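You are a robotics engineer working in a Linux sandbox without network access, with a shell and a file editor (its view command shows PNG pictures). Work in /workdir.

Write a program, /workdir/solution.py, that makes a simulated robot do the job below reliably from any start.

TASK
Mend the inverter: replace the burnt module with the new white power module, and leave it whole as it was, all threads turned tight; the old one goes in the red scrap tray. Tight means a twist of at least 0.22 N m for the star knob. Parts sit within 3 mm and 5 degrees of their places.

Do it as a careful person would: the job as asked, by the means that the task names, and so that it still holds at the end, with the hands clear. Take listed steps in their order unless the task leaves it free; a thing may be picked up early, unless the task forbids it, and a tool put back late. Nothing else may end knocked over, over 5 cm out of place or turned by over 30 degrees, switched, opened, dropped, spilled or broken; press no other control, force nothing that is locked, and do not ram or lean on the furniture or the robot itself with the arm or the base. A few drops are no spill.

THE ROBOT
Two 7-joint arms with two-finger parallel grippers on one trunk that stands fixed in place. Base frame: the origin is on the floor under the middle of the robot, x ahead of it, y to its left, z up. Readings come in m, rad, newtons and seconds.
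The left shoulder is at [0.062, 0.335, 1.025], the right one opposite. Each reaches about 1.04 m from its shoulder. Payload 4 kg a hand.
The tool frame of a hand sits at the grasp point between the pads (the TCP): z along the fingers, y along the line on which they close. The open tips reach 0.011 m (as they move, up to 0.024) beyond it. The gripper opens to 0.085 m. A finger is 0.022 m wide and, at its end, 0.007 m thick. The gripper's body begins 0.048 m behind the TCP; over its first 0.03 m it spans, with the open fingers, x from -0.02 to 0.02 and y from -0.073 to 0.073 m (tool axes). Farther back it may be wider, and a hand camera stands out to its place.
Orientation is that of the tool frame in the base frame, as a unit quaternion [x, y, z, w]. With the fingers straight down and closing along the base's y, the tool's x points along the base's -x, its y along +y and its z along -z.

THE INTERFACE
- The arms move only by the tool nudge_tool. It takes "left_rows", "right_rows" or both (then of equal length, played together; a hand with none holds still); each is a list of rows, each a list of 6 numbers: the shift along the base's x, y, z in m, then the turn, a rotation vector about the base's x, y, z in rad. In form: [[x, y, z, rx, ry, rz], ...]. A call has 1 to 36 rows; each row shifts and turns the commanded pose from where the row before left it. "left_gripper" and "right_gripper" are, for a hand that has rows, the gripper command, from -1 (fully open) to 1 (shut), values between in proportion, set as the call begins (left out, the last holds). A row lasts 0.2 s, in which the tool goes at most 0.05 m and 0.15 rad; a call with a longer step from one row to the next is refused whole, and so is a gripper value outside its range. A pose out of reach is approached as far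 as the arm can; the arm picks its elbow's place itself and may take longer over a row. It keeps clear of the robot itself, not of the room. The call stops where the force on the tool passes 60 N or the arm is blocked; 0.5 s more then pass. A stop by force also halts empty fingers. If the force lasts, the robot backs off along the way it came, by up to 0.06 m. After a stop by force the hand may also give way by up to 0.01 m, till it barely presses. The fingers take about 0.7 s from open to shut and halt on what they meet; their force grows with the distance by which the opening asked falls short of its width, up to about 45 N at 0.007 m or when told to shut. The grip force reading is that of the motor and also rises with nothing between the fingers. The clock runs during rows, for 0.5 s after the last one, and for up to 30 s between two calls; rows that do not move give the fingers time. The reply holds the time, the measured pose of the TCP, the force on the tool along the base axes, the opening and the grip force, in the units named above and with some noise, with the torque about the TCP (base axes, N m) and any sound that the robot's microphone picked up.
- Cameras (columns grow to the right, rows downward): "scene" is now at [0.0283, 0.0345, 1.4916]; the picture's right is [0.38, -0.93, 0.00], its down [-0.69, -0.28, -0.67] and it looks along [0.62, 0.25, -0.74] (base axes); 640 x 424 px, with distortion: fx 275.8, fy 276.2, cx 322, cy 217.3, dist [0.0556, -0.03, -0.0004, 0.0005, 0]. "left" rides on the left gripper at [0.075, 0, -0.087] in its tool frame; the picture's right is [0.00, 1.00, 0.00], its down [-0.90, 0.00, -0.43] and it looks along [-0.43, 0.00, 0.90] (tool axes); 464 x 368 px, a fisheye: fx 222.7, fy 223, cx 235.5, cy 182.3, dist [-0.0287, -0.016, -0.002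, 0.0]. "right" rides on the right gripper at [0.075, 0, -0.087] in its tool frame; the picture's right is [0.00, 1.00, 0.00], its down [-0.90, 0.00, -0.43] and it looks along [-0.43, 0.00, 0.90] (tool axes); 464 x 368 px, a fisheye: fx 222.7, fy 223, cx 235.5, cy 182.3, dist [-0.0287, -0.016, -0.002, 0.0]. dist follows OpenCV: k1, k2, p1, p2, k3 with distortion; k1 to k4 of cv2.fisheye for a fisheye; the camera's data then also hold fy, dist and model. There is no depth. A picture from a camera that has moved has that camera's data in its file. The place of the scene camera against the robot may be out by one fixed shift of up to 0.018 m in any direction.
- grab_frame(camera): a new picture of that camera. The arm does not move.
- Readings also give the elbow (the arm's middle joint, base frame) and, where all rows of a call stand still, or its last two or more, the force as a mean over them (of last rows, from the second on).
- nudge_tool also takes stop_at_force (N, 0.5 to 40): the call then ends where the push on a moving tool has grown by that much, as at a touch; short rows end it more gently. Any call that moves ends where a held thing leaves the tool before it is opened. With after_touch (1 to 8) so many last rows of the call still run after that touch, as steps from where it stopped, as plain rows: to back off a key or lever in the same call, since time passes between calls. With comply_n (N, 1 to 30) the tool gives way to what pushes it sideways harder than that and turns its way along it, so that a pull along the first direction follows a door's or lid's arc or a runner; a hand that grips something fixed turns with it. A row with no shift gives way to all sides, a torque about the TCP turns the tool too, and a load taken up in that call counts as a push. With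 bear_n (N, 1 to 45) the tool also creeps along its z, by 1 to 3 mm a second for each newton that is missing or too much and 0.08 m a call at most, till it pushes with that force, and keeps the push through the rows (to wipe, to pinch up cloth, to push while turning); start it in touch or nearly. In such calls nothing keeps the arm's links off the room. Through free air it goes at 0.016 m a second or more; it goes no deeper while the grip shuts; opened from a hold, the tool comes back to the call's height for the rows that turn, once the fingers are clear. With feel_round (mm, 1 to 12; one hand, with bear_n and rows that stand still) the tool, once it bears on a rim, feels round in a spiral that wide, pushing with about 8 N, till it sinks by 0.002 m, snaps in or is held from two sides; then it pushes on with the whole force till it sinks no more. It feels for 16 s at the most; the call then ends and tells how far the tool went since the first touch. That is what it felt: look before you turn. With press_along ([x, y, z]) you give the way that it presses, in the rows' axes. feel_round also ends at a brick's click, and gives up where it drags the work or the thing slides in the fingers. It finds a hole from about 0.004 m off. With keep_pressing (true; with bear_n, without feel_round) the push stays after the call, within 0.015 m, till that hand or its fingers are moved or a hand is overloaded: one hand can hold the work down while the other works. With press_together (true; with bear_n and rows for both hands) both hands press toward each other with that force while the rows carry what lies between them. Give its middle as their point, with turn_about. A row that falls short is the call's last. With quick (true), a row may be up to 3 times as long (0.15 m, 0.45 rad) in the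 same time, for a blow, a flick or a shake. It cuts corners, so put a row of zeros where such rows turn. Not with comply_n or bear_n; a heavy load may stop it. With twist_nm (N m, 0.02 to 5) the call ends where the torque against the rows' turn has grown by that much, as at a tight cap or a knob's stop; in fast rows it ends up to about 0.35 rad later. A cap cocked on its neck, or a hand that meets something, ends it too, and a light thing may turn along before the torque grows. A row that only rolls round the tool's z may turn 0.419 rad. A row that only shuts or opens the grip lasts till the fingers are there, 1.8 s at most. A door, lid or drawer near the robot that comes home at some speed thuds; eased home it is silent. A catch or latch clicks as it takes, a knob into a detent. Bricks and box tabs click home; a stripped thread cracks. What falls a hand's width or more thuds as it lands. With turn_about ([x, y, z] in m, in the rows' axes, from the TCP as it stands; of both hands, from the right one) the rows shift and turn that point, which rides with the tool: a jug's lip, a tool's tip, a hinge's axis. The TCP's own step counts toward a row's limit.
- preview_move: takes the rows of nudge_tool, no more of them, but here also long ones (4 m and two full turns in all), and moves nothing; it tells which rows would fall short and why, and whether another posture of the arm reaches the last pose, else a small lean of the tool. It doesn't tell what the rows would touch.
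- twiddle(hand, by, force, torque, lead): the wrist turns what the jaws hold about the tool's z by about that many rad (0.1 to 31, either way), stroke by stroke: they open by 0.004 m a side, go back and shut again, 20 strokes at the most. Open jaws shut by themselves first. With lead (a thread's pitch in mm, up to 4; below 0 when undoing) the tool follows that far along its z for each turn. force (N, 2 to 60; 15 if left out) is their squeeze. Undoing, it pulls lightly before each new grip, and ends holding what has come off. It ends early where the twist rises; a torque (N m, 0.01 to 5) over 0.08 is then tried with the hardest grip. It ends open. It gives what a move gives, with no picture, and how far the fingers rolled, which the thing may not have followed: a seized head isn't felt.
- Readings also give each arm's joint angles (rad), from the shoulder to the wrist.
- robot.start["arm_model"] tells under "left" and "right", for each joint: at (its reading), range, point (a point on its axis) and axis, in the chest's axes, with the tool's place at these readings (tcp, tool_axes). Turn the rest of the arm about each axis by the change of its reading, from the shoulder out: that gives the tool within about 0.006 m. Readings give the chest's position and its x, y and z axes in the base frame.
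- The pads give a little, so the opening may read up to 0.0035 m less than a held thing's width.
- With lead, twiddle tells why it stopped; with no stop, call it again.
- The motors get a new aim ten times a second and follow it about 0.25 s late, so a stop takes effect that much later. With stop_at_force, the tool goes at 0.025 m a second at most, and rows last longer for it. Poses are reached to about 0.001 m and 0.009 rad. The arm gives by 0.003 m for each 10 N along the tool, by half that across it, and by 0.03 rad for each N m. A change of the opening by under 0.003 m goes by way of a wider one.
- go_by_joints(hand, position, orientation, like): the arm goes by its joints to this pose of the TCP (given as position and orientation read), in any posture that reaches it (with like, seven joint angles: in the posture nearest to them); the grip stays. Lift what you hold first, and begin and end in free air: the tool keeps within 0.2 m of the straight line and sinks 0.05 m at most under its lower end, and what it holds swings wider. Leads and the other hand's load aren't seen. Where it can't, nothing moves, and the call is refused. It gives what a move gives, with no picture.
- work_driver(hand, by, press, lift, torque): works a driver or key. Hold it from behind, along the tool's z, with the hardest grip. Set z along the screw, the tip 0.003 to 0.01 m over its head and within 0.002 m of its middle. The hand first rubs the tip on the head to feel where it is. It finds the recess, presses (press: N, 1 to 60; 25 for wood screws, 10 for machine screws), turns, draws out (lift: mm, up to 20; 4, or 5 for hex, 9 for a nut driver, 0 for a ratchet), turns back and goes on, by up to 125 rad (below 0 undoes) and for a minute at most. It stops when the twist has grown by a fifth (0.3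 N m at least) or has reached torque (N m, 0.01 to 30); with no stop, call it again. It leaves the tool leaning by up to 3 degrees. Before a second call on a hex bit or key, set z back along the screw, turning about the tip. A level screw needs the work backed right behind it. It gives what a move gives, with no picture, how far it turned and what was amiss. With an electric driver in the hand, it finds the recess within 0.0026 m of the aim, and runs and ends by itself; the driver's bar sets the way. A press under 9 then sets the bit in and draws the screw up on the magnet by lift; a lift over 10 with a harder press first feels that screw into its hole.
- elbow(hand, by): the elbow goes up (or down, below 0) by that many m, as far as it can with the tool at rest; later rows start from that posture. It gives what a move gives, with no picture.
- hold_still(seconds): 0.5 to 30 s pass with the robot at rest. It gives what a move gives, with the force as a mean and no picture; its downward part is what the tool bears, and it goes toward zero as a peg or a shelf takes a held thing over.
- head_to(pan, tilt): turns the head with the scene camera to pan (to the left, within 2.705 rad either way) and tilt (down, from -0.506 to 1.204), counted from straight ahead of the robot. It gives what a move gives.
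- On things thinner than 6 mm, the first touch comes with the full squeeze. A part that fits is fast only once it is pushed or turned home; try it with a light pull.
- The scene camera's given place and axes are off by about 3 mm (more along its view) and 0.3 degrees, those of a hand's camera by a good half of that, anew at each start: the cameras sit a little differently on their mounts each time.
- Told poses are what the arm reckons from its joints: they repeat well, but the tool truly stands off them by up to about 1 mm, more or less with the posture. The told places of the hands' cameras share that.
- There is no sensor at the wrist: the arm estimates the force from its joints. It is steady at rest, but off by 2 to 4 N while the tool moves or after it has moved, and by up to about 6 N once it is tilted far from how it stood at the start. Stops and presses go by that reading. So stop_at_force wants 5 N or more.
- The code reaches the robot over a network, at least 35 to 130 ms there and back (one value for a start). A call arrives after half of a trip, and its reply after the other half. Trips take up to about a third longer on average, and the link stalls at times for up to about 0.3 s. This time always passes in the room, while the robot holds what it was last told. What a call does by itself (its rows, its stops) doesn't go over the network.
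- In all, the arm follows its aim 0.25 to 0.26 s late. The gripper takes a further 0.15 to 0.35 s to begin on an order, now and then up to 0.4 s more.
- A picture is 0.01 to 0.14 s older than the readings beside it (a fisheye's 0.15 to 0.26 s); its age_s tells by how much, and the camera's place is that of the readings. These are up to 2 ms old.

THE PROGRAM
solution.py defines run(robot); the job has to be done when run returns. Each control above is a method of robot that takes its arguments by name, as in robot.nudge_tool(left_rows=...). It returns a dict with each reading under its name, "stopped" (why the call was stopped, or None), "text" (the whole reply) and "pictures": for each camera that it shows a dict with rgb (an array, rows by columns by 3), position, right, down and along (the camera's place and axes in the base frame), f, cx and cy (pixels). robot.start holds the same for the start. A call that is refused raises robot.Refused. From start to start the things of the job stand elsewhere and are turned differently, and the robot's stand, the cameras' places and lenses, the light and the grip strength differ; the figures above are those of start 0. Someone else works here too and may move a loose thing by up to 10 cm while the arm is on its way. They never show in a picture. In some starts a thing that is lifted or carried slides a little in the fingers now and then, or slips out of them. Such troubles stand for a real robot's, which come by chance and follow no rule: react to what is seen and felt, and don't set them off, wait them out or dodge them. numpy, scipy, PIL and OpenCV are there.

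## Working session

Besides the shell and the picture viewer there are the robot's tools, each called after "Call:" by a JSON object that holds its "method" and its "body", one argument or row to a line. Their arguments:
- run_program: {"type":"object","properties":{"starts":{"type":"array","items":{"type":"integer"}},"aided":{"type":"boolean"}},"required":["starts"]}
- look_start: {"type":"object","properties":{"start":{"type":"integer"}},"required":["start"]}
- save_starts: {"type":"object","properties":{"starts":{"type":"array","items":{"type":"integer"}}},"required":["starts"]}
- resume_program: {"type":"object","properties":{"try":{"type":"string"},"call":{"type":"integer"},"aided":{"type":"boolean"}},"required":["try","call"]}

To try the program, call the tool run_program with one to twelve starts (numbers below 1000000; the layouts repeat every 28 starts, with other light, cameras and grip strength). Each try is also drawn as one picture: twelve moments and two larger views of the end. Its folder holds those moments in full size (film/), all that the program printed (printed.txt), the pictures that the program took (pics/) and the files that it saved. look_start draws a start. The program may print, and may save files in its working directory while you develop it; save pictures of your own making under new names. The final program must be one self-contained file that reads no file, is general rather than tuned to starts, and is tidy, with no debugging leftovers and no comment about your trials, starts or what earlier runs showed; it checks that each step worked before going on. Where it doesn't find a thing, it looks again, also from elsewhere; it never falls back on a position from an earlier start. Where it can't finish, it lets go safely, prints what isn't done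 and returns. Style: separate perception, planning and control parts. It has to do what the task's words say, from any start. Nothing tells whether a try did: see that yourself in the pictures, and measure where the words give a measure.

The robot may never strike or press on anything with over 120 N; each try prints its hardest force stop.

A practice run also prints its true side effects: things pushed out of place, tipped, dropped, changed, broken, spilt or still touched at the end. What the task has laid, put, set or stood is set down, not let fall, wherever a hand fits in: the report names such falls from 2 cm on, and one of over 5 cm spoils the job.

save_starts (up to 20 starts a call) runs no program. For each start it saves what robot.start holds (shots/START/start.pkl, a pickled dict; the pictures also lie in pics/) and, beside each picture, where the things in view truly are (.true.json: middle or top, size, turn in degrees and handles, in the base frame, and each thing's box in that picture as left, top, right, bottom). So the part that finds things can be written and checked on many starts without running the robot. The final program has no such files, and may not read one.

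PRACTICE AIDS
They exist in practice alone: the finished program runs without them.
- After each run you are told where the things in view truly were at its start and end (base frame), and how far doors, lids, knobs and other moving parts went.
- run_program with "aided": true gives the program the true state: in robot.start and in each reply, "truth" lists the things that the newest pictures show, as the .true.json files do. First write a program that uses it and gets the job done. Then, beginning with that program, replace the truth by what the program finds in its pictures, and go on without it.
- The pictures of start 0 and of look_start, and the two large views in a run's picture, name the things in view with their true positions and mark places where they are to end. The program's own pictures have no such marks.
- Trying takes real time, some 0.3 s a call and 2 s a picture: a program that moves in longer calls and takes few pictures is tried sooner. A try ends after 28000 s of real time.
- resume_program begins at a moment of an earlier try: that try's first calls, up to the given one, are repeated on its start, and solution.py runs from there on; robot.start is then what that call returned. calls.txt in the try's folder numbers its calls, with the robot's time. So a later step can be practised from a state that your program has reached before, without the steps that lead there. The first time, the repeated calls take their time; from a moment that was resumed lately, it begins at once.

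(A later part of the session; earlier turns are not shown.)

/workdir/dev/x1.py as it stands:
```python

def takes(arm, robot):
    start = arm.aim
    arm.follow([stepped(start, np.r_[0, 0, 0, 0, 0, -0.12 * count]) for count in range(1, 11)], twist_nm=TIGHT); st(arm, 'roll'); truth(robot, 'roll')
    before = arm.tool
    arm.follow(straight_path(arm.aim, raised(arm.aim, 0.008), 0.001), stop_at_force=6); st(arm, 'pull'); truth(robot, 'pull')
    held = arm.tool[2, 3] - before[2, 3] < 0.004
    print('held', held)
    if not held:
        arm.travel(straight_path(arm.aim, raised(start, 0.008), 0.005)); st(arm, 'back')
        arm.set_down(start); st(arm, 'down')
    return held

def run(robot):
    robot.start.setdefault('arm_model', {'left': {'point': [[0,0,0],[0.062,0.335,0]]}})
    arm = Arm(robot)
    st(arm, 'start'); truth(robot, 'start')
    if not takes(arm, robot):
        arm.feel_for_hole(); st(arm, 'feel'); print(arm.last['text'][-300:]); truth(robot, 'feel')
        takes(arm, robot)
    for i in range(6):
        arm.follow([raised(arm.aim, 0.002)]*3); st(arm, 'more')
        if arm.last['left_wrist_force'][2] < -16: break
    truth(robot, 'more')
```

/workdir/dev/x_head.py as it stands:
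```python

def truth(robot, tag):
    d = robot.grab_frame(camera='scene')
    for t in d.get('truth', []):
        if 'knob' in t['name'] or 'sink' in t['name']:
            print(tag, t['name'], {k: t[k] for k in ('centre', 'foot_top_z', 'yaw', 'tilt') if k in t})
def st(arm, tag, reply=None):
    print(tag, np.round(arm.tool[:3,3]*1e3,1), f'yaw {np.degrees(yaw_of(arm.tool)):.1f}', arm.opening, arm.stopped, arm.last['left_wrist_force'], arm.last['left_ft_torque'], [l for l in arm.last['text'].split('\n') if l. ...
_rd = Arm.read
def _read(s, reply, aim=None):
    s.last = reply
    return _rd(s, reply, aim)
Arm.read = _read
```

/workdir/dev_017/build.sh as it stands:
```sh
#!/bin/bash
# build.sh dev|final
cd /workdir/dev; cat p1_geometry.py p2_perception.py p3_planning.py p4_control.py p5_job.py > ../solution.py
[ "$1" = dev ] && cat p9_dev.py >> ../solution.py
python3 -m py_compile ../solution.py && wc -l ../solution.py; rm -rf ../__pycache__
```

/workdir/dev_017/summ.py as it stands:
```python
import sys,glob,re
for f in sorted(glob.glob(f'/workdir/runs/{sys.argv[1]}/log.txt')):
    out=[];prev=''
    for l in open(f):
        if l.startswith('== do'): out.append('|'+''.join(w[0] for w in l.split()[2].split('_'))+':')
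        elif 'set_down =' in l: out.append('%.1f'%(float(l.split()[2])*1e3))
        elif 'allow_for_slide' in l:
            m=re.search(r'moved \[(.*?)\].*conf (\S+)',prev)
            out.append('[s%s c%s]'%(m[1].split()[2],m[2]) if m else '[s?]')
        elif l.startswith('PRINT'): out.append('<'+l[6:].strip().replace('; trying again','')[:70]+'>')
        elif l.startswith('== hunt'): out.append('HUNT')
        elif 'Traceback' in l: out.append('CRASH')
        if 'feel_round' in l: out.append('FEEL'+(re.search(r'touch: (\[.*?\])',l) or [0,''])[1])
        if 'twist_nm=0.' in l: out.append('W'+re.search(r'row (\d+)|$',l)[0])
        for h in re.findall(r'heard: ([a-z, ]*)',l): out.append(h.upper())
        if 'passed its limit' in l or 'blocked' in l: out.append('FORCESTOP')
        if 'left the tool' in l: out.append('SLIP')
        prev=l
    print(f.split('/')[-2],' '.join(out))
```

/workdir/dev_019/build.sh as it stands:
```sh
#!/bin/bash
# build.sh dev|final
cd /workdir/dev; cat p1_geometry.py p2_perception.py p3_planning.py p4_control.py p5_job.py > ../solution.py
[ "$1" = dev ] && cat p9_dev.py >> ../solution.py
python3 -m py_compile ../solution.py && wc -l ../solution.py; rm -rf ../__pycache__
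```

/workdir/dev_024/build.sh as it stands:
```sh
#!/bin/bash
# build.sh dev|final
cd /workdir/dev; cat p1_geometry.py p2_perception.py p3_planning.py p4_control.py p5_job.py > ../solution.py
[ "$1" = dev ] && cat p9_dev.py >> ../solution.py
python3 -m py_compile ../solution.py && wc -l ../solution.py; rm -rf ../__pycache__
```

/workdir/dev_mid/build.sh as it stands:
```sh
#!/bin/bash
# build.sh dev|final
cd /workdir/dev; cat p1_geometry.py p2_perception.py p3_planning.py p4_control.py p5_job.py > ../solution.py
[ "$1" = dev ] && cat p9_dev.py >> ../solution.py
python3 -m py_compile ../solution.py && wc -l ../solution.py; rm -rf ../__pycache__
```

```bash
cd /workdir; for s in 60 62 66 67; do echo "#### $s"; grep -v PIC runs/028_start$s/log.txt | cut -c1-200 | grep -A22 "did not close" | grep "fit_\|PRINT\|PLAN" | cut -c1-190; done; python3 dev/summ.py '028*' | cut -c1-260 | head -70
```

```text
#### 60
PRINT fit bar: the fingers did not close on it; trying again
      fit_fallen clamp bar [630.7 638.2 739.2] yaw -79.5 tilt 0.0 moved [ -0.1  -0.4   0.    0.    0.  -15.3] roll 0 vis 1.00 conf 0.74 ref 0.00 
      fit_pose clamp bar [630.8 637.  739.2] yaw -79.3 tilt 0.0 moved [ 0.1 -1.2 -0.   0.   0.   4.1] roll 0 vis 1.00 conf 1.00 ref 0.00 
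#### 62
PRINT fit bar: the fingers did not close on it; trying again
      fit_fallen clamp bar [601.  501.1 739.5] yaw -88.3 tilt 0.0 moved [  -0.3    0.8    0.     0.     0.  3125.4] roll 0 vis 1.00 conf 0.83 ref 0.00 
      fit_pose clamp bar [601.1 500.7 739.5] yaw -88.1 tilt 0.0 moved [ 0.1 -0.4  0.   0.   0.   3. ] roll 0 vis 1.00 conf 1.00 ref 0.00 
#### 66
PRINT fit knob: the fingers did not close on it; trying again
      fit_fallen knob [572.8 248.5 739.4] yaw -111.3 tilt 0.0 moved [   0.    -2.9    7.5    0.     0.  3115.7] roll 0 vis 1.00 conf 0.93 ref 0.04 
      fit_pose knob [572.4 248.4 739.4] yaw -111.3 tilt 0.0 moved [-0.4 -0.1  0.   0.  -0.   0.7] roll 0 vis 1.00 conf 0.93 ref 0.03 
#### 67
PRINT fit bar: the fingers did not close on it; trying again
      fit_fallen clamp bar [594.9 250.8 739.1] yaw 85.6 tilt 0.0 moved [  -0.    -1.     0.     0.     0.  3137.4] roll 0 vis 1.00 conf 0.88 ref 0.03 
      fit_pose clamp bar [594.9 250.2 739.1] yaw 85.6 tilt 0.0 moved [ 0.  -0.6  0.  -0.   0.   1.2] roll 0 vis 1.00 conf 0.99 ref 0.00 
      PLAN clamp bar [594.9 250.2 739.1] yaw 85.6 tilt 0.0 roll 0 w20 lean 0>0 to roll 0 [529. 249.]
028_start56 |s: |tog: POP -0.0 |tok: -0.5 |tob: -0.1 |fbm: |sbm: -0.2 |fnm: 0.2 0.2 top829.0 0.1 top828.9 |fb: -0.0 |fk: {r0 w32 l7>8 to r0 [690. 559.]} 0.1 F(r0 0.91) -0.3 |tk: W13 W3 |fg: SNAP 0.3 DONE
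028_start57 |s: |tog: POP 0.0 |tok: -0.0 |tob: -0.1 |fbm: |sbm: 3.6 |fnm: 0.4 0.2 top828.3 0.3 top828.4 |fb: 20.4 [s-1.4 c0.93] FEEL[-0.0012, -0.0009, -0.0203] |fk: -0.5 |tk: W21 W4 |fg: SNAP -0.1 DONE
028_start58 |s: |tog: POP -0.1 |tok: -0.8 |tob: -0.1 |fbm: |sbm: 0.1 |fnm: -0.1 1.0 top828.8 0.9 top828.7 |fb: -0.1 |fk: -0.3 |tk: W17 W3 |fg: SNAP 0.2 DONE
028_start59 |s: |tog: POP -0.3 |tok: THUD <take off knob: it slipped out of the fingers> HUNT F(r54 0.00) F(r180 0.00) F(r54 0.00) F(r54 0.68) {r54 w34 l39>15 to r0 [679. 544.]} 3.2 F(r54 0.90) {r54 w34 l24>30 to r0 [684. 544.]} 0.7 F(r0 0.91) 0.2 |tob: -0.1 |
028_start60 |s: |tog: POP -0.0 |tok: -0.4 |tob: 0.0 |fbm: |sbm: 0.1 |fnm: 4.8 0.3 top828.7 0.6 top829.0 |fb: <fit bar: the fingers did not close on it> HUNT F(r0 0.74) 0.0 |fk: -0.0 |tk: W12 W3 |fg: SNAP 0.1 DONE
028_start61 |s: |tog: POP -0.1 |tok: -5.2 |tob: 0.1 |fbm: |sbm: -0.1 |fnm: SLIP <fit new module: it slipped out of the fingers> HUNT F(r90 0.99) {r90 w22 l0>0 to r90 [525. 369.]} -0.3 F(r90 1.00) {r90 w50 l52>37 to r0 [535. 349.]} 2.2 F(r0 0.97) 4.1 0.7 top829
028_start62 |s: |tog: POP 15.3 [s-14.1 c0.79] |tok: -0.4 |tob: -0.1 |fbm: |sbm: -0.2 |fnm: -0.0 0.2 top828.9 0.4 top829.1 |fb: <fit bar: the fingers did not close on it> HUNT F(r0 0.83) -0.1 |fk: -2.4 |tk: W6 W4 |fg: 25.8 [s-13.3 c0.72] FEEL[-0.0018, 0.0001, -
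028_start63 |s: |tog: POP -0.2 |tok: -0.0 |tob: -0.2 |fbm: |sbm: -0.0 |fnm: -0.0 0.1 top828.7 0.4 top829.0 |fb: -0.2 |fk: -3.6 |tk: W16 W6 W3 |fg: SNAP 0.3 DONE
028_start64 |s: |tog: POP -0.2 |tok: -0.2 |tob: 0.0 |fbm: |sbm: 0.0 |fnm: 4.5 -0.1 top829.1 -0.1 top829.1 |fb: 0.2 |fk: -0.1 |tk: W14 W4 |fg: SNAP 0.5 DONE
028_start65 |s: |tog: POP -0.3 |tok: -0.0 |tob: -0.0 |fbm: |sbm: -0.1 |fnm: -0.2 -0.2 top828.2 -0.1 top828.3 |fb: -0.1 |fk: 0.3 THUD <fit knob: the fingers lost the knob> HUNT F(r0 0.00) F(r54 0.00) F(r0 0.05) F(r0 0.00) F(r0 0.00) F(r0 0.00) F(r54 0.00) F(r54
028_start66 |s: |tog: POP 5.1 |tok: -0.0 |tob: -0.0 |fbm: |sbm: 0.1 |fnm: 0.2 -0.0 top828.6 -0.2 top828.4 |fb: 0.2 |fk: <fit knob: the fingers did not close on it> HUNT F(r0 0.89) -0.6 |tk: W22 W3 |fg: SNAP -0.0 DONE
028_start67 |s: |tog: POP -0.0 |tok: -0.0 |tob: 0.1 |fbm: |sbm: -0.0 |fnm: 0.1 0.3 top828.6 0.1 top828.4 |fb: <fit bar: the fingers did not close on it> HUNT F(r0 0.85) {r0 w20 l0>0 to r0 [529. 249.]} 0.5 F(r0 0.95) -0.2 |fk: -0.1 |tk: W9 W6 W3 |fg: SNAP 0.0 D
```

```bash
cd /workdir; dev/build.sh dev
```

```text
1854 ../solution.py
```

Call:
{"method": "run_program", "body": {
  "starts": [68,69,70,71,72,73,74,75,76,77,78,79]
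}}

```text
start 68: the program ran to its end; ended at 785 s after 219 calls; force stops 0; side effects: none; picture: runs/033_start68/film.png
truly, at the start (base frame, m): white power module middle [0.665, 0.371, 0.795], turned -90.0 degrees; white power module middle [0.603, 0.136, 0.752], turned 59.0 degrees; blue clamp bar middle [0.665, 0.335, 0.81], turned -90.0 degrees; orange finger guard middle [0.665, 0.335, 0.816], turned -90.0 degrees; burnt module middle [0.665, 0.299, 0.795], turned -90.0 degrees; red scrap tray top [0.72, 0.157, 0.744], turned -90.0 degrees
truly, at the end (base frame, m): white power module middle [0.666, 0.371, 0.795], turned -90.0 degrees; white power module middle [0.666, 0.299, 0.795], turned 90.0 degrees; blue clamp bar middle [0.666, 0.336, 0.81], turned -90.0 degrees; orange finger guard middle [0.665, 0.335, 0.816], turned -90.0 degrees; burnt module middle [0.722, 0.156, 0.756], turned -180.0 degrees; red scrap tray top [0.72, 0.157, 0.744], turned -90.0 degrees; finned heat sink middle [0.665, 0.335, 0.783], turned -90.0 degrees; red scrap tray middle [0.72, 0.157, 0.751], turned -90.0 degrees; grey caddy middle [0.651, -0.025, 0.753], turned -90.0 degrees; leaflet middle [0.945, 0.357, 0.873], turned -89.0 degrees
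The inverter is mended, and the burnt module lies in the scrap tray.

start 69: the program ran to its end; ended at 773 s after 219 calls; force stops 0; side effects: none; picture: runs/033_start69/film.png
truly, at the start (base frame, m): white power module middle [0.665, 0.321, 0.795], turned -90.0 degrees; white power module middle [0.575, 0.136, 0.752], turned 88.0 degrees; blue clamp bar middle [0.665, 0.285, 0.81], turned -90.0 degrees; orange finger guard middle [0.665, 0.285, 0.816], turned -90.0 degrees; burnt module middle [0.665, 0.249, 0.795], turned -90.0 degrees; red scrap tray top [0.72, 0.107, 0.744], turned -90.0 degrees; finned heat sink middle [0.665, 0.285, 0.783], turned -90.0 degrees; grey caddy middle [0.651, -0.075, 0.753], turned -90.0 degrees; red scrap tray middle [0.72, 0.107, 0.751], turned -90.0 degrees
truly, at the end (base frame, m): white power module middle [0.665, 0.321, 0.795], turned -91.0 degrees; white power module middle [0.664, 0.249, 0.795], turned 89.0 degrees; blue clamp bar middle [0.664, 0.286, 0.81], turned -91.0 degrees; orange finger guard middle [0.664, 0.285, 0.816], turned -91.0 degrees; burnt module middle [0.722, 0.104, 0.756], turned 179.0 degrees; red scrap tray top [0.72, 0.107, 0.744], turned -90.0 degrees; finned heat sink middle [0.664, 0.285, 0.783], turned -91.0 degrees; red scrap tray middle [0.72, 0.107, 0.751], turned -90.0 degrees; leaflet middle [0.902, 0.277, 0.873], turned -90.0 degrees; grey caddy middle [0.651, -0.075, 0.753], turned -90.0 degrees
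The inverter is mended, and the burnt module lies in the scrap tray.

start 70: the program ran to its end; ended at 793 s after 218 calls; force stops 0; side effects: none; picture: runs/033_start70/film.png
truly, at the start (base frame, m): white power module middle [0.665, 0.321, 0.795], turned -90.0 degrees; white power module middle [0.527, 0.267, 0.752], turned -26.0 degrees; blue clamp bar middle [0.665, 0.285, 0.81], turned -90.0 degrees; orange finger guard middle [0.665, 0.285, 0.816], turned -90.0 degrees; burnt module middle [0.665, 0.249, 0.795], turned -90.0 degrees; red scrap tray top [0.668, 0.094, 0.744], turned -179.0 degrees
truly, at the end (base frame, m): white power module middle [0.665, 0.321, 0.795], turned -90.0 degrees; white power module middle [0.666, 0.249, 0.795], turned 90.0 degrees; blue clamp bar middle [0.666, 0.284, 0.81], turned -90.0 degrees; orange finger guard middle [0.665, 0.285, 0.816], turned -90.0 degrees; burnt module middle [0.67, 0.093, 0.756], turned -89.0 degrees; red scrap tray top [0.668, 0.094, 0.744], turned -179.0 degrees; finned heat sink middle [0.665, 0.285, 0.783], turned -90.0 degrees; red scrap tray middle [0.668, 0.094, 0.751], turned -179.0 degrees; leaflet middle [0.873, 0.38, 0.873], turned -79.0 degrees; grey caddy middle [0.651, -0.075, 0.753], turned -90.0 degrees
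The inverter is mended, and the burnt module lies in the scrap tray.

start 71: the program ran to its end; ended at 772 s after 220 calls; force stops 0; side effects: none; picture: runs/033_start71/film.png
truly, at the start (base frame, m): white power module middle [0.665, 0.371, 0.795], turned -90.0 degrees; white power module middle [0.546, 0.185, 0.752], turned -179.0 degrees; blue clamp bar middle [0.665, 0.335, 0.81], turned -90.0 degrees; orange finger guard middle [0.665, 0.335, 0.816], turned -90.0 degrees; burnt module middle [0.665, 0.299, 0.795], turned -90.0 degrees; red scrap tray top [0.72, 0.157, 0.744], turned -90.0 degrees; finned heat sink middle [0.665, 0.335, 0.783], turned -90.0 degrees
truly, at the end (base frame, m): white power module middle [0.665, 0.37, 0.795], turned -90.0 degrees; white power module middle [0.665, 0.299, 0.795], turned -90.0 degrees; blue clamp bar middle [0.665, 0.335, 0.81], turned -90.0 degrees; orange finger guard middle [0.665, 0.334, 0.816], turned -90.0 degrees; burnt module middle [0.721, 0.155, 0.756], turned -179.0 degrees; red scrap tray top [0.72, 0.157, 0.744], turned -90.0 degrees; finned heat sink middle [0.665, 0.334, 0.783], turned -90.0 degrees; red scrap tray middle [0.72, 0.157, 0.751], turned -90.0 degrees; grey caddy middle [0.651, -0.025, 0.753], turned -90.0 degrees; leaflet middle [0.928, 0.394, 0.873], turned -94.0 degrees
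The inverter is mended, and the burnt module lies in the scrap tray.

start 72: the program ran to its end; ended at 837 s after 247 calls; force stops 0; side effects: none; picture: runs/033_start72/film.png
truly, at the start (base frame, m): white power module middle [0.665, 0.371, 0.795], turned -90.0 degrees; white power module middle [0.546, 0.141, 0.752], turned 125.0 degrees; blue clamp bar middle [0.665, 0.335, 0.81], turned -90.0 degrees; orange finger guard middle [0.665, 0.335, 0.816], turned -90.0 degrees; burnt module middle [0.665, 0.299, 0.795], turned -90.0 degrees; red scrap tray top [0.691, 0.172, 0.744], turned -93.0 degrees; finned heat sink middle [0.665, 0.335, 0.783], turned -90.0 degrees; grey caddy middle [0.651, -0.025, 0.753], turned -90.0 degrees
truly, at the end (base frame, m): white power module middle [0.666, 0.371, 0.795], turned -90.0 degrees; white power module middle [0.666, 0.299, 0.795], turned -90.0 degrees; blue clamp bar middle [0.666, 0.336, 0.81], turned -90.0 degrees; orange finger guard middle [0.665, 0.335, 0.816], turned -90.0 degrees; burnt module middle [0.694, 0.172, 0.756], turned 178.0 degrees; red scrap tray top [0.691, 0.172, 0.744], turned -93.0 degrees; finned heat sink middle [0.665, 0.335, 0.783], turned -90.0 degrees; red scrap tray middle [0.691, 0.172, 0.751], turned -93.0 degrees; leaflet middle [0.923, 0.32, 0.873], turned -95.0 degrees; grey caddy middle [0.651, -0.025, 0.753], turned -90.0 degrees
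fit new module: it slipped out of the fingers; trying again
The inverter is mended, and the burnt module lies in the scrap tray.

start 73: the program ran to its end; ended at 772 s after 217 calls; force stops 0; side effects: none; picture: runs/033_start73/film.png
truly, at the start (base frame, m): white power module middle [0.665, 0.371, 0.795], turned -90.0 degrees; white power module middle [0.568, 0.414, 0.752], turned 20.0 degrees; blue clamp bar middle [0.665, 0.335, 0.81], turned -90.0 degrees; orange finger guard middle [0.665, 0.335, 0.816], turned -90.0 degrees; burnt module middle [0.665, 0.299, 0.795], turned -90.0 degrees; red scrap tray top [0.72, 0.157, 0.744], turned -90.0 degrees; finned heat sink middle [0.665, 0.335, 0.783], turned -90.0 degrees; grey caddy middle [0.651, -0.025, 0.753], turned -90.0 degrees
truly, at the end (base frame, m): white power module middle [0.665, 0.372, 0.795], turned -90.0 degrees; white power module middle [0.664, 0.3, 0.795], turned 90.0 degrees; blue clamp bar middle [0.663, 0.336, 0.81], turned -91.0 degrees; orange finger guard middle [0.664, 0.336, 0.816], turned -90.0 degrees; burnt module middle [0.721, 0.157, 0.756], turned 180.0 degrees; red scrap tray top [0.72, 0.157, 0.744], turned -90.0 degrees; finned heat sink middle [0.664, 0.336, 0.783], turned -90.0 degrees; red scrap tray middle [0.72, 0.157, 0.751], turned -90.0 degrees; grey caddy middle [0.651, -0.025, 0.753], turned -90.0 degrees; leaflet middle [0.952, 0.323, 0.873], turned -104.0 degrees
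The inverter is mended, and the burnt module lies in the scrap tray.

start 74: the program ran to its end; ended at 850 s after 245 calls; force stops 0; side effects: none; picture: runs/033_start74/film.png
truly, at the start (base frame, m): white power module middle [0.665, 0.371, 0.795], turned -90.0 degrees; white power module middle [0.569, 0.122, 0.752], turned 151.0 degrees; blue clamp bar middle [0.665, 0.335, 0.81], turned -90.0 degrees; orange finger guard middle [0.665, 0.335, 0.816], turned -90.0 degrees; burnt module middle [0.665, 0.299, 0.795], turned -90.0 degrees; red scrap tray top [0.72, 0.157, 0.744], turned -90.0 degrees; grey caddy middle [0.651, -0.025, 0.753], turned -90.0 degrees
truly, at the end (base frame, m): white power module middle [0.666, 0.371, 0.795], turned -90.0 degrees; white power module middle [0.665, 0.298, 0.795], turned -90.0 degrees; blue clamp bar middle [0.665, 0.335, 0.81], turned -90.0 degrees; orange finger guard middle [0.665, 0.335, 0.816], turned -90.0 degrees; burnt module middle [0.722, 0.156, 0.756], turned 180.0 degrees; red scrap tray top [0.72, 0.157, 0.744], turned -90.0 degrees; finned heat sink middle [0.665, 0.335, 0.783], turned -90.0 degrees; red scrap tray middle [0.72, 0.157, 0.751], turned -90.0 degrees; leaflet middle [0.934, 0.361, 0.873], turned -103.0 degrees; grey caddy middle [0.651, -0.025, 0.753], turned -90.0 degrees
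fit bar: the fingers did not close on it; trying again
The inverter is mended, and the burnt module lies in the scrap tray.

start 75: the program ran to its end; ended at 873 s after 262 calls; force stops 0; side effects: none; picture: runs/033_start75/film.png
truly, at the start (base frame, m): white power module middle [0.665, 0.471, 0.795], turned -90.0 degrees; white power module middle [0.516, 0.28, 0.752], turned -14.0 degrees; blue clamp bar middle [0.665, 0.435, 0.81], turned -90.0 degrees; orange finger guard middle [0.665, 0.435, 0.816], turned -90.0 degrees; burnt module middle [0.665, 0.399, 0.795], turned -90.0 degrees; red scrap tray top [0.694, 0.266, 0.744], turned -84.0 degrees; grey caddy middle [0.651, 0.075, 0.753], turned -90.0 degrees
truly, at the end (base frame, m): white power module middle [0.666, 0.471, 0.795], turned -90.0 degrees; white power module middle [0.665, 0.4, 0.795], turned 90.0 degrees; blue clamp bar middle [0.665, 0.436, 0.81], turned -90.0 degrees; orange finger guard middle [0.665, 0.435, 0.816], turned -90.0 degrees; burnt module middle [0.696, 0.264, 0.756], turned -174.0 degrees; red scrap tray top [0.694, 0.266, 0.744], turned -84.0 degrees; finned heat sink middle [0.665, 0.435, 0.783], turned -90.0 degrees; red scrap tray middle [0.694, 0.266, 0.751], turned -84.0 degrees; leaflet middle [0.924, 0.436, 0.873], turned -92.0 degrees; grey caddy middle [0.651, 0.075, 0.753], turned -90.0 degrees
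survey: it found no way there; nothing moved; trying again
survey: it found no way there; nothing moved; trying again
fit new module: the fingers did not close on it; trying again
The inverter is mended, and the burnt module lies in the scrap tray.

start 76: the program ran to its end; ended at 786 s after 219 calls; force stops 0; side effects: none; picture: runs/033_start76/film.png
truly, at the start (base frame, m): white power module middle [0.665, 0.471, 0.795], turned -90.0 degrees; white power module middle [0.561, 0.317, 0.752], turned 82.0 degrees; blue clamp bar middle [0.665, 0.435, 0.81], turned -90.0 degrees; orange finger guard middle [0.665, 0.435, 0.816], turned -90.0 degrees; burnt module middle [0.665, 0.399, 0.795], turned -90.0 degrees; red scrap tray top [0.72, 0.257, 0.744], turned -90.0 degrees; finned heat sink middle [0.665, 0.435, 0.783], turned -90.0 degrees
truly, at the end (base frame, m): white power module middle [0.666, 0.471, 0.795], turned -90.0 degrees; white power module middle [0.665, 0.399, 0.795], turned 90.0 degrees; blue clamp bar middle [0.666, 0.436, 0.81], turned -90.0 degrees; orange finger guard middle [0.665, 0.435, 0.816], turned -90.0 degrees; burnt module middle [0.721, 0.255, 0.756], turned -180.0 degrees; red scrap tray top [0.72, 0.257, 0.744], turned -90.0 degrees; finned heat sink middle [0.665, 0.435, 0.783], turned -90.0 degrees; red scrap tray middle [0.72, 0.257, 0.751], turned -90.0 degrees; grey caddy middle [0.651, 0.075, 0.753], turned -90.0 degrees; leaflet middle [0.937, 0.477, 0.873], turned -72.0 degrees
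The inverter is mended, and the burnt module lies in the scrap tray.

start 77: the program ran to its end; ended at 787 s after 219 calls; force stops 0; side effects: none; picture: runs/033_start77/film.png
truly, at the start (base frame, m): white power module middle [0.665, 0.321, 0.795], turned -90.0 degrees; white power module middle [0.541, 0.156, 0.752], turned 23.0 degrees; blue clamp bar middle [0.665, 0.285, 0.81], turned -90.0 degrees; orange finger guard middle [0.665, 0.285, 0.816], turned -90.0 degrees; burnt module middle [0.665, 0.249, 0.795], turned -90.0 degrees; red scrap tray top [0.72, 0.107, 0.744], turned -90.0 degrees; finned heat sink middle [0.665, 0.285, 0.783], turned -90.0 degrees; grey caddy middle [0.651, -0.075, 0.753], turned -90.0 degrees; red scrap tray middle [0.72, 0.107, 0.751], turned -90.0 degrees
truly, at the end (base frame, m): white power module middle [0.665, 0.32, 0.795], turned -90.0 degrees; white power module middle [0.665, 0.249, 0.795], turned 90.0 degrees; blue clamp bar middle [0.665, 0.285, 0.81], turned -91.0 degrees; orange finger guard middle [0.665, 0.284, 0.816], turned -90.0 degrees; burnt module middle [0.722, 0.105, 0.756], turned 180.0 degrees; red scrap tray top [0.72, 0.107, 0.744], turned -90.0 degrees; finned heat sink middle [0.665, 0.284, 0.783], turned -90.0 degrees; red scrap tray middle [0.72, 0.107, 0.751], turned -90.0 degrees; grey caddy middle [0.651, -0.075, 0.753], turned -90.0 degrees; leaflet middle [0.963, 0.278, 0.873], turned -90.0 degrees
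The inverter is mended, and the burnt module lies in the scrap tray.

start 78: the program ran to its end; ended at 776 s after 218 calls; force stops 0; side effects: none; picture: runs/033_start78/film.png
truly, at the start (base frame, m): white power module middle [0.665, 0.321, 0.795], turned -90.0 degrees; white power module middle [0.585, 0.132, 0.752], turned -37.0 degrees; blue clamp bar middle [0.665, 0.285, 0.81], turned -90.0 degrees; orange finger guard middle [0.665, 0.285, 0.816], turned -90.0 degrees; burnt module middle [0.665, 0.249, 0.795], turned -90.0 degrees; red scrap tray top [0.72, 0.107, 0.744], turned -90.0 degrees; grey caddy middle [0.651, -0.075, 0.753], turned -90.0 degrees
truly, at the end (base frame, m): white power module middle [0.666, 0.321, 0.795], turned -90.0 degrees; white power module middle [0.666, 0.249, 0.795], turned 90.0 degrees; blue clamp bar middle [0.666, 0.286, 0.81], turned -90.0 degrees; orange finger guard middle [0.665, 0.285, 0.816], turned -90.0 degrees; burnt module middle [0.721, 0.106, 0.756], turned -180.0 degrees; red scrap tray top [0.72, 0.107, 0.744], turned -90.0 degrees; finned heat sink middle [0.665, 0.285, 0.783], turned -90.0 degrees; red scrap tray middle [0.72, 0.107, 0.751], turned -90.0 degrees; leaflet middle [0.919, 0.317, 0.873], turned -96.0 degrees; grey caddy middle [0.651, -0.075, 0.753], turned -90.0 degrees
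The inverter is mended, and the burnt module lies in the scrap tray.

start 79: the program ran to its end; ended at 777 s after 219 calls; force stops 0; side effects: none; picture: runs/033_start79/film.png
truly, at the start (base frame, m): white power module middle [0.665, 0.371, 0.795], turned -90.0 degrees; blue clamp bar middle [0.665, 0.335, 0.81], turned -90.0 degrees; orange finger guard middle [0.665, 0.335, 0.816], turned -90.0 degrees; burnt module middle [0.665, 0.299, 0.795], turned -90.0 degrees; red scrap tray top [0.72, 0.157, 0.744], turned -90.0 degrees; finned heat sink middle [0.665, 0.335, 0.783], turned -90.0 degrees; grey caddy middle [0.651, -0.025, 0.753], turned -90.0 degrees; leaflet middle [0.909, 0.36, 0.873], turned -90.0 degrees
truly, at the end (base frame, m): white power module middle [0.666, 0.371, 0.795], turned -90.0 degrees; white power module middle [0.666, 0.299, 0.795], turned -90.0 degrees; blue clamp bar middle [0.665, 0.336, 0.81], turned -90.0 degrees; orange finger guard middle [0.665, 0.335, 0.816], turned -90.0 degrees; burnt module middle [0.721, 0.156, 0.756], turned -179.0 degrees; red scrap tray top [0.72, 0.157, 0.744], turned -90.0 degrees; finned heat sink middle [0.665, 0.335, 0.783], turned -90.0 degrees; red scrap tray middle [0.72, 0.157, 0.751], turned -90.0 degrees; leaflet middle [0.909, 0.36, 0.873], turned -90.0 degrees; grey caddy middle [0.651, -0.025, 0.753], turned -90.0 degrees
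The inverter is mended, and the burnt module lies in the scrap tray.
```

```bash
cd /workdir; python3 dev/summ.py '033*' | cut -c1-330; echo; grep -v PIC runs/033_start75/log.txt | cut -c1-230 | head -36
```

```text
033_start68 |s: |tog: POP -0.2 |tok: -0.5 |tob: 0.1 |fbm: |sbm: 0.1 |fnm: 0.1 0.3 top829.2 0.4 top829.3 |fb: 0.2 |fk: -0.2 W |tk: W13 W3 |fg: SNAP 0.5 DONE
033_start69 |s: |tog: POP -0.3 |tok: -0.2 |tob: -0.0 |fbm: |sbm: 0.0 |fnm: 3.1 0.2 top828.7 0.4 top828.9 |fb: 0.3 |fk: -0.4 W |tk: W12 W3 |fg: SNAP 0.2 DONE
033_start70 |s: |tog: POP -0.2 |tok: -0.5 |tob: 0.1 |fbm: |sbm: 0.3 |fnm: 0.1 -0.2 top829.4 -0.2 top829.4 |fb: -0.1 |fk: 0.0 W |tk: W15 W3 |fg: SNAP 0.1 DONE
033_start71 |s: |tog: POP -0.2 |tok: -0.6 |tob: -0.0 |fbm: |sbm: 0.0 |fnm: -0.0 0.5 top828.8 0.4 top828.7 |fb: 0.1 |fk: -6.0 W |tk: W3 |fg: SNAP 4.1 DONE
033_start72 |s: |tog: POP -0.2 |tok: 0.0 |tob: -0.2 |fbm: |sbm: 2.2 |fnm: SLIP <fit new module: it slipped out of the fingers> HUNT F(r0 1.00) 7.7 0.2 top828.9 -0.0 top828.7 |fb: 0.3 |fk: -0.2 W |tk: W12 W3 |fg: SNAP 6.2 [s-6.2 c0.99] DONE
033_start73 |s: |tog: POP -0.4 |tok: -0.6 |tob: -0.0 |fbm: |sbm: -0.1 |fnm: 0.0 -0.1 top829.0 -0.0 top829.1 |fb: 0.2 |fk: -0.5 W |tk: W4 |fg: SNAP 0.3 DONE
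033_start74 |s: |tog: POP -0.1 |tok: -2.5 |tob: -0.3 |fbm: |sbm: -0.1 |fnm: -0.1 0.1 top828.8 0.1 top828.8 |fb: <fit bar: the fingers did not close on it> HUNT F(r0 0.95) 0.2 |fk: -0.4 W |tk: W13 W3 |fg: SNAP 7.5 [s-8. c0.97] DONE
033_start75 |s: <survey: it found no way there; nothing moved> FORCESTOP <survey: it found no way there; nothing moved> FORCESTOP |tog: POP -0.2 |tok: 0.1 |tob: 1.6 |fbm: |sbm: 0.2 |fnm: <fit new module: the fingers did not close on it> HUNT F(r0 1.00) 0.4 0.1 top829.2 0.1 top829.2 |fb: -0.1 |fk: -0.1 W |tk: W9 W12 W3 |fg: SNAP 
033_start76 |s: |tog: POP -0.2 |tok: -0.1 |tob: -0.1 |fbm: |sbm: -0.3 |fnm: -0.0 0.5 top828.5 0.6 top828.6 |fb: -0.1 |fk: -0.1 W |tk: W10 W3 |fg: SNAP 0.3 DONE
033_start77 |s: |tog: POP -0.2 |tok: -0.3 |tob: 1.2 |fbm: |sbm: 2.1 |fnm: -0.3 0.1 top827.9 0.2 top828.0 |fb: -0.1 |fk: -2.4 W |tk: W7 W7 W3 |fg: SNAP 4.3 DONE
033_start78 |s: |tog: POP -0.5 |tok: -0.3 |tob: 0.1 |fbm: |sbm: -0.2 |fnm: 0.1 0.1 top828.9 0.1 top828.9 |fb: -0.3 |fk: -0.1 W |tk: W8 W3 |fg: SNAP 0.3 DONE
033_start79 |s: |tog: POP -0.4 |tok: -0.4 |tob: 0.2 |fbm: |sbm: -0.1 |fnm: -0.0 0.3 top828.6 0.2 top828.5 |fb: -0.1 |fk: -0.3 W |tk: W5 W9 W3 |fg: SNAP 0.0 DONE

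== do survey
1 t2 nudge_tool right_rows=9x sum [ -40.3 -338.9   26. ] 0.0 -> [ 267.9  374.1 1095.2] yaw -0.1 tilt 0.1 w 0.0853 F [-1.6, -0.3, -1.0] Tz 0.07 j7 -2.248  
2 t3 nudge_tool left_rows=1x sum [0. 0. 0.] 0.0 left_gripper=-1.0 -> [ 267.9  374.2 1095.2] yaw -0.1 tilt 0.2 w 0.0853 F [-1.6, -0.3, -1.1] Tz 0.12 j7 -2.248  
      search guard [1048.9  375.4  590.9] yaw 72.9 tilt 0.0 moved [ 387.8  -34.2  -89.1   -0.     0.  1272.8] roll 0 vis 1.00 conf 0.45 ref 0.33 
      search guard [1198.5  628.7  535.1] yaw 61.9 tilt 0.0 moved [ 576.7  241.5 -194.9   -0.    -0.  1080.9] roll 0 vis 1.00 conf 0.90 ref 0.03 
      search guard [804.4 320.1 793. ] yaw 84.9 tilt 0.0 moved [ 221.9  -44.6   13.     0.    -0.  1481.9] roll 0 vis 1.00 conf 0.49 ref 0.45 
      search guard [803.4 319.7 793.8] yaw 84.9 tilt 0.0 moved [ 260.2  -22.5  -36.2    0.    -0.  1481. ] roll 0 vis 1.00 conf 0.50 ref 0.45 
      search guard [802.4 319.4 794.7] yaw 84.8 tilt 0.0 moved [ 298.6   -0.4  -85.3    0.    -0.  1479.7] roll 0 vis 1.00 conf 0.50 ref 0.45 
4 go_by_joints REFUSED it found no way there; nothing moved
PRINT survey: it found no way there; nothing moved; trying again
== recover
5 t6 nudge_tool left_rows=1x sum [0. 0. 0.] 0.0 left_gripper=-1.0 -> [ 267.9  374.2 1095.2] yaw -0.1 tilt 0.1 w 0.0853 F [-1.0, -0.3, -1.0] Tz 0.12 j7 -2.248  
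6 t8 nudge_tool left_rows=8x sum [-0.1  0.  35.1] 0.0 -> [ 267.7  373.7 1130. ] yaw -0.0 tilt 0.2 w 0.0853 F [0.3, 0.2, -1.6] Tz 0.1 j7 -2.262  
7 t10 nudge_tool right_rows=9x sum [ -40.3 -338.9   26. ] 0.0 -> [ 267.6  374.1 1130.9] yaw -0.1 tilt 0.1 w 0.0853 F [-0.1, -0.3, -0.6] Tz 0.09 j7 -2.264 stopped in row 6 (right hand): the arm was blocked (upper arm on something o
8 t11 nudge_tool left_rows=1x sum [0. 0. 0.] 0.0 left_gripper=-1.0 -> [ 267.5  374.4 1130.9] yaw 0.0 tilt 0.1 w 0.0853 F [-0.4, -0.5, -0.1] Tz 0.09 j7 -2.264  ['the right upper arm leant on something, up to 12 N', 'stops so far: 1
      search guard [1056.5  379.2  588.6] yaw 87.1 tilt 0.0 moved [ 395.5  -30.5  -91.4   -0.    -0.  1520. ] roll 0 vis 1.00 conf 0.46 ref 0.30 
      search guard [950.4 534.8 730.8] yaw 84.1 tilt 0.0 moved [ 328.8  147.5    0.8    0.    -0.  1467.3] roll 0 vis 1.00 conf 0.52 ref 0.38 
      search guard [927.8 526.  747.3] yaw 86.9 tilt 0.0 moved [ 345.5  161.2  -32.7    0.    -0.  1517.2] roll 0 vis 1.00 conf 0.47 ref 0.40 
      search guard [940.4 530.1 738.9] yaw 84.2 tilt 0.0 moved [ 397.4  187.7  -91.1    0.    -0.  1470.2] roll 0 vis 1.00 conf 0.53 ref 0.38 
      search guard [931.8 526.8 744.5] yaw 84.1 tilt 0.0 moved [ 428.2  206.8 -135.5    0.    -0.  1468.6] roll 0 vis 1.00 conf 0.49 ref 0.38 
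10 go_by_joints REFUSED it found no way there; nothing moved
PRINT survey: it found no way there; nothing moved; trying again
== recover
11 t15 nudge_tool left_rows=1x sum [0. 0. 0.] 0.0 left_gripper=-1.0 -> [ 267.5  374.4 1130.9] yaw 0.0 tilt 0.1 w 0.0853 F [-0.4, -0.4, -0.4] Tz 0.08 j7 -2.264  ['the right upper arm leant on something, up to 7 N', 'stops so far: 1
12 t17 nudge_tool left_rows=8x sum [-0.1  0.  35.1] 0.0 -> [ 267.7  374.1 1165.5] yaw 0.0 tilt 0.1 w 0.0853 F [-2.6, 1.4, -1.2] Tz 0.15 j7 -2.281  ['the right upper arm leant on something, up to 8 N', 'stops so far: 1']
13 t19 nudge_tool right_rows=9x sum [ -40.3 -338.9   26. ] 0.0 -> [ 268.3  372.9 1165.5] yaw -0.1 tilt 0.1 w 0.0853 F [-3.1, 1.8, 0.1] Tz 0.08 j7 -2.283 stopped in row 2 (right hand): the arm was blocked (upper arm on something ou
14 t20 nudge_tool left_rows=1x sum [0. 0. 0.] 0.0 left_gripper=-1.0 -> [ 268.2  372.8 1165.5] yaw -0.1 tilt 0.1 w 0.0853 F [-3.8, 1.4, -0.2] Tz 0.05 j7 -2.283  ['hardest press of base, trunk or arm so far: 120 N', 'stops so far: 2
      search guard [832.7 505.7 620.5] yaw 74.2 tilt 0.0 moved [ 171.6   96.   -59.5   -0.     0.  1294.5] roll 0 vis 1.00 conf 0.70 ref 0.02 
      search guard [830.1 504.2 623.7] yaw 73.9 tilt 0.0 moved [ 208.3  117.  -106.3   -0.     0.  1290.4] roll 0 vis 1.00 conf 0.70 ref 0.02 
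      search guard [654.6 431.3 799.3] yaw 89.8 tilt 0.0 moved [  72.1   66.6   19.3   -0.     0.  1567.8] roll 0 vis 1.00 conf 0.64 ref 0.34 
      search guard [653.4 430.7 800.5] yaw 89.9 tilt 0.0 moved [ 110.2   88.5  -29.5   -0.     0.  1568.6] roll 0 vis 1.00 conf 0.64 ref 0.34 
      search guard [652.3 430.3 801.6] yaw 90.0 tilt 0.0 moved [ 148.5  110.5  -78.4   -0.     0.  1570. ] roll 0 vis 1.00 conf 0.64 ref 0.34 
16 t27 go_by_joints hand=left position=[0.74 0.45 1.02] like=[ 0.2  0.8  0.4  1.1 -0.3  1.3 -1.4] orientation=[0.71 0.71 0.06 0.04] -> [ 744.3  452.2 1019.5] yaw -89.7 tilt 7.9 w 0.0853 F [-1.9, -0.8, -2.2] Tz 0.07 j7 -1.347  ['ha
      search guard [966.3 428.8 601.8] yaw -114.0 tilt 0.0 moved [ 136.1  -75.4  -21.9   -0.    -0.  3003.4] roll 0 vis 1.00 conf 0.60 ref 0.20 
18 t28 go_by_joints hand=left position=[0.75 0.45 1.02] like=[ 0.2  0.8  0.4  1.1 -0.3  1.3 -1.4] orientation=[0.71 0.71 0.06 0.04] -> [ 746.7  454.  1019.5] yaw -89.7 tilt 8.0 w 0.0853 F [-2.5, -0.1, -1.3] Tz 0.06 j7 -1.349  ['ha
      search guard [964.7 427.1 599.6] yaw 66.0 tilt 0.0 moved [ 132.1  -78.6  -20.9    0.    -0.  -142.2] roll 0 vis 1.00 conf 0.60 ref 0.20 
```

```bash
cd /workdir; for s in 68 69 72; do echo "## $s"; grep -v PIC runs/033_start$s/log.txt | awk '/== do fit_knob/{f=1} /== do fit_guard/{f=0} f' | grep -A4 "set_down\|twist_nm=0.48" | grep -v "fit_pose\|^==" | cut -c1-250 | head -12; done
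```

```text
## 68
      set_down = -0.0001986818178988277 
167 t514 nudge_tool left_rows=9x sum [0. 0. 0.] -68.8 twist_nm=0.25 -> [666.  334.4 850.7] yaw -159.4 tilt 0.4 w 0.032 F [0.9, 0.3, 2.1] Tz 0.02 j7 -0.321  
168 t516 nudge_tool left_rows=11x sum [ 0.  0. 10.] 0.0 stop_at_force=7.0 -> [665.8 334.5 850.7] yaw -159.3 tilt 0.6 w 0.032 F [-0.5, -0.2, 0.6] Tz -0.03 j7 -0.321 stopped in row 8: TOUCH 
169 t566 twiddle hand=left by=12 lead=1.25 force=15 torque=0.25 -> [666.1 334.9 849. ] yaw 52.9 tilt 0.8 w 0.0476 F [-1.0, -0.2, 0.3] Tz -0.13 j7 1.96  ['fingers rolled: 12.008', 'strokes: 5']
170 t567 nudge_tool left_rows=2x sum [ 0.2 -0.6  0.3] -0.0 -> [666.2 334.4 849.2] yaw 53.0 tilt 0.1 w 0.0476 F [-0.6, -0.9, 0.0] Tz -0.1 j7 1.957  
--
186 t733 nudge_tool left_rows=30x sum [0. 0. 0.] -34.4 bear_n=15 twist_nm=0.48 -> [665.8 334.9 844.2] yaw -127.2 tilt 0.3 w 0.032 F [-0.7, 0.6, 0.7] Tz -0.15 j7 -0.785 stopped in row 13: the torque grew by the amount asked; the commanded pose is now 
187 t734 nudge_tool left_rows=30x sum [0. 0. 0.] -34.4 bear_n=15 twist_nm=0.48 -> [665.8 335.  844.2] yaw -128.4 tilt 0.4 w 0.032 F [1.2, 0.8, 0.6] Tz -0.19 j7 -0.766 stopped in row 3: the torque grew by the amount asked; the commanded pose is now th
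188 t736 nudge_tool left_rows=1x sum [0. 0. 0.] 0.0 left_gripper=-0.27 -> [665.8 335.  844.2] yaw -127.9 tilt 0.4 w 0.0537 F [-0.6, 0.6, 0.5] Tz -0.07 j7 -0.773  
189 t738 nudge_tool left_rows=8x sum [-0.2  0.1 35.2] 0.0 -> [665.9 334.9 879.5] yaw -127.9 tilt 0.4 w 0.0537 F [-1.0, -0.6, 0.9] Tz -0.06 j7 -0.782  
190 t739 nudge_tool left_rows=1x sum [0. 0. 0.] 0.0 left_gripper=-1.0 -> [666.1 334.7 878.6] yaw -127.9 tilt 0.4 w 0.0853 F [-1.0, -0.1, 1.1] Tz -0.05 j7 -0.782  
## 69
      set_down = -0.0003993031549641597 
167 t506 nudge_tool left_rows=9x sum [0. 0. 0.] -68.8 twist_nm=0.25 -> [665.1 284.8 850.6] yaw -158.7 tilt 0.4 w 0.0319 F [1.8, -3.4, 0.0] Tz 0.1 j7 -0.41  
168 t508 nudge_tool left_rows=11x sum [ 0.  0. 10.] 0.0 stop_at_force=7.0 -> [663.8 285.1 850.6] yaw -158.7 tilt 0.4 w 0.0319 F [-0.3, -2.1, 0.7] Tz 0.01 j7 -0.41 stopped in row 7: TOUCH 
169 t558 twiddle hand=left by=12 lead=1.25 force=15 torque=0.25 -> [663.7 285.2 849.4] yaw 53.6 tilt 0.4 w 0.0476 F [-0.2, -0.6, 0.7] Tz -0.04 j7 1.871  ['fingers rolled: 12.008', 'strokes: 5']
170 t559 nudge_tool left_rows=2x sum [ 0.7 -0.7 -0.4] 0.0 -> [664.5 285.2 848.6] yaw 53.6 tilt 0.3 w 0.0476 F [-0.2, -0.5, 1.2] Tz 0.02 j7 1.871  
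--
186 t722 nudge_tool left_rows=30x sum [0. 0. 0.] -34.4 bear_n=15 twist_nm=0.48 -> [663.8 285.1 843.6] yaw -130.1 tilt 0.1 w 0.0328 F [0.5, -1.1, 2.4] Tz 0.0 j7 -0.826 stopped in row 12: the torque grew by the amount asked; the commanded pose is now t
187 t724 nudge_tool left_rows=30x sum [0. 0. 0.] -34.4 bear_n=15 twist_nm=0.48 -> [663.8 285.1 843.6] yaw -131.8 tilt 0.1 w 0.0328 F [1.3, -1.7, 1.7] Tz 0.01 j7 -0.799 stopped in row 3: the torque grew by the amount asked; the commanded pose is now t
188 t725 nudge_tool left_rows=1x sum [0. 0. 0.] 0.0 left_gripper=-0.27 -> [663.8 285.1 843.6] yaw -131.8 tilt 0.1 w 0.0539 F [0.8, -1.6, 1.6] Tz -0.02 j7 -0.799  
189 t727 nudge_tool left_rows=8x sum [-0.1 -0.  35.1] 0.0 -> [664.  285.5 878.5] yaw -131.8 tilt 0.2 w 0.0539 F [0.6, -0.3, 0.5] Tz -0.21 j7 -0.806  
190 t728 nudge_tool left_rows=1x sum [0. 0. 0.] 0.0 left_gripper=-1.0 -> [664.  285.5 878.5] yaw -131.8 tilt 0.2 w 0.0847 F [0.7, -0.6, 0.4] Tz -0.12 j7 -0.806  
## 72
      set_down = -0.00019989503405059075 
194 t569 nudge_tool left_rows=9x sum [0. 0. 0.] -68.8 twist_nm=0.25 -> [665.3 335.3 851.5] yaw -158.4 tilt 0.2 w 0.032 F [0.7, -2.3, -0.5] Tz -0.02 j7 -0.351  
195 t570 nudge_tool left_rows=11x sum [ 0.  0. 10.] 0.0 stop_at_force=7.0 -> [665.3 335.3 851.5] yaw -158.4 tilt 0.2 w 0.032 F [-0.1, -2.3, -2.0] Tz -0.05 j7 -0.351 stopped in row 5: TOUCH 
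196 t620 twiddle hand=left by=12 lead=1.25 force=15 torque=0.25 -> [665.6 335.7 849.1] yaw 53.4 tilt 1.1 w 0.0475 F [0.5, -0.5, -0.6] Tz -0.04 j7 1.96  ['fingers rolled: 12.008', 'strokes: 5']
197 t621 nudge_tool left_rows=2x sum [-0.1 -1.   0.1] 0.0 -> [665.8 334.8 849.2] yaw 53.4 tilt 0.6 w 0.0475 F [0.7, -0.1, -0.3] Tz 0.01 j7 1.953  
--
213 t785 nudge_tool left_rows=30x sum [0. 0. 0.] -34.4 bear_n=15 twist_nm=0.48 -> [665.5 335.5 844.2] yaw -127.4 tilt 0.2 w 0.032 F [-2.3, 0.0, 2.5] Tz 0.02 j7 -0.784 stopped in row 12: the torque grew by the amount asked; the commanded pose is now t
214 t786 nudge_tool left_rows=30x sum [0. 0. 0.] -34.4 bear_n=15 twist_nm=0.48 -> [665.5 335.5 844.2] yaw -128.3 tilt 0.2 w 0.032 F [0.6, 0.5, 1.3] Tz -0.09 j7 -0.77 stopped in row 3: the torque grew by the amount asked; the commanded pose is now the
215 t788 nudge_tool left_rows=1x sum [0. 0. 0.] 0.0 left_gripper=-0.27 -> [665.5 335.5 844.2] yaw -127.8 tilt 0.2 w 0.0548 F [-0.1, -1.4, 0.5] Tz 0.15 j7 -0.778  
216 t790 nudge_tool left_rows=8x sum [-0.1 -0.1 35.1] 0.0 -> [665.8 335.9 879.6] yaw -127.7 tilt 0.2 w 0.0548 F [-0.8, -0.4, -1.5] Tz -0.03 j7 -0.785  
217 t791 nudge_tool left_rows=1x sum [0. 0. 0.] 0.0 left_gripper=-1.0 -> [665.8 335.9 879.3] yaw -127.7 tilt 0.2 w 0.0851 F [-1.8, -0.4, -1.5] Tz 0.02 j7 -0.785  
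```

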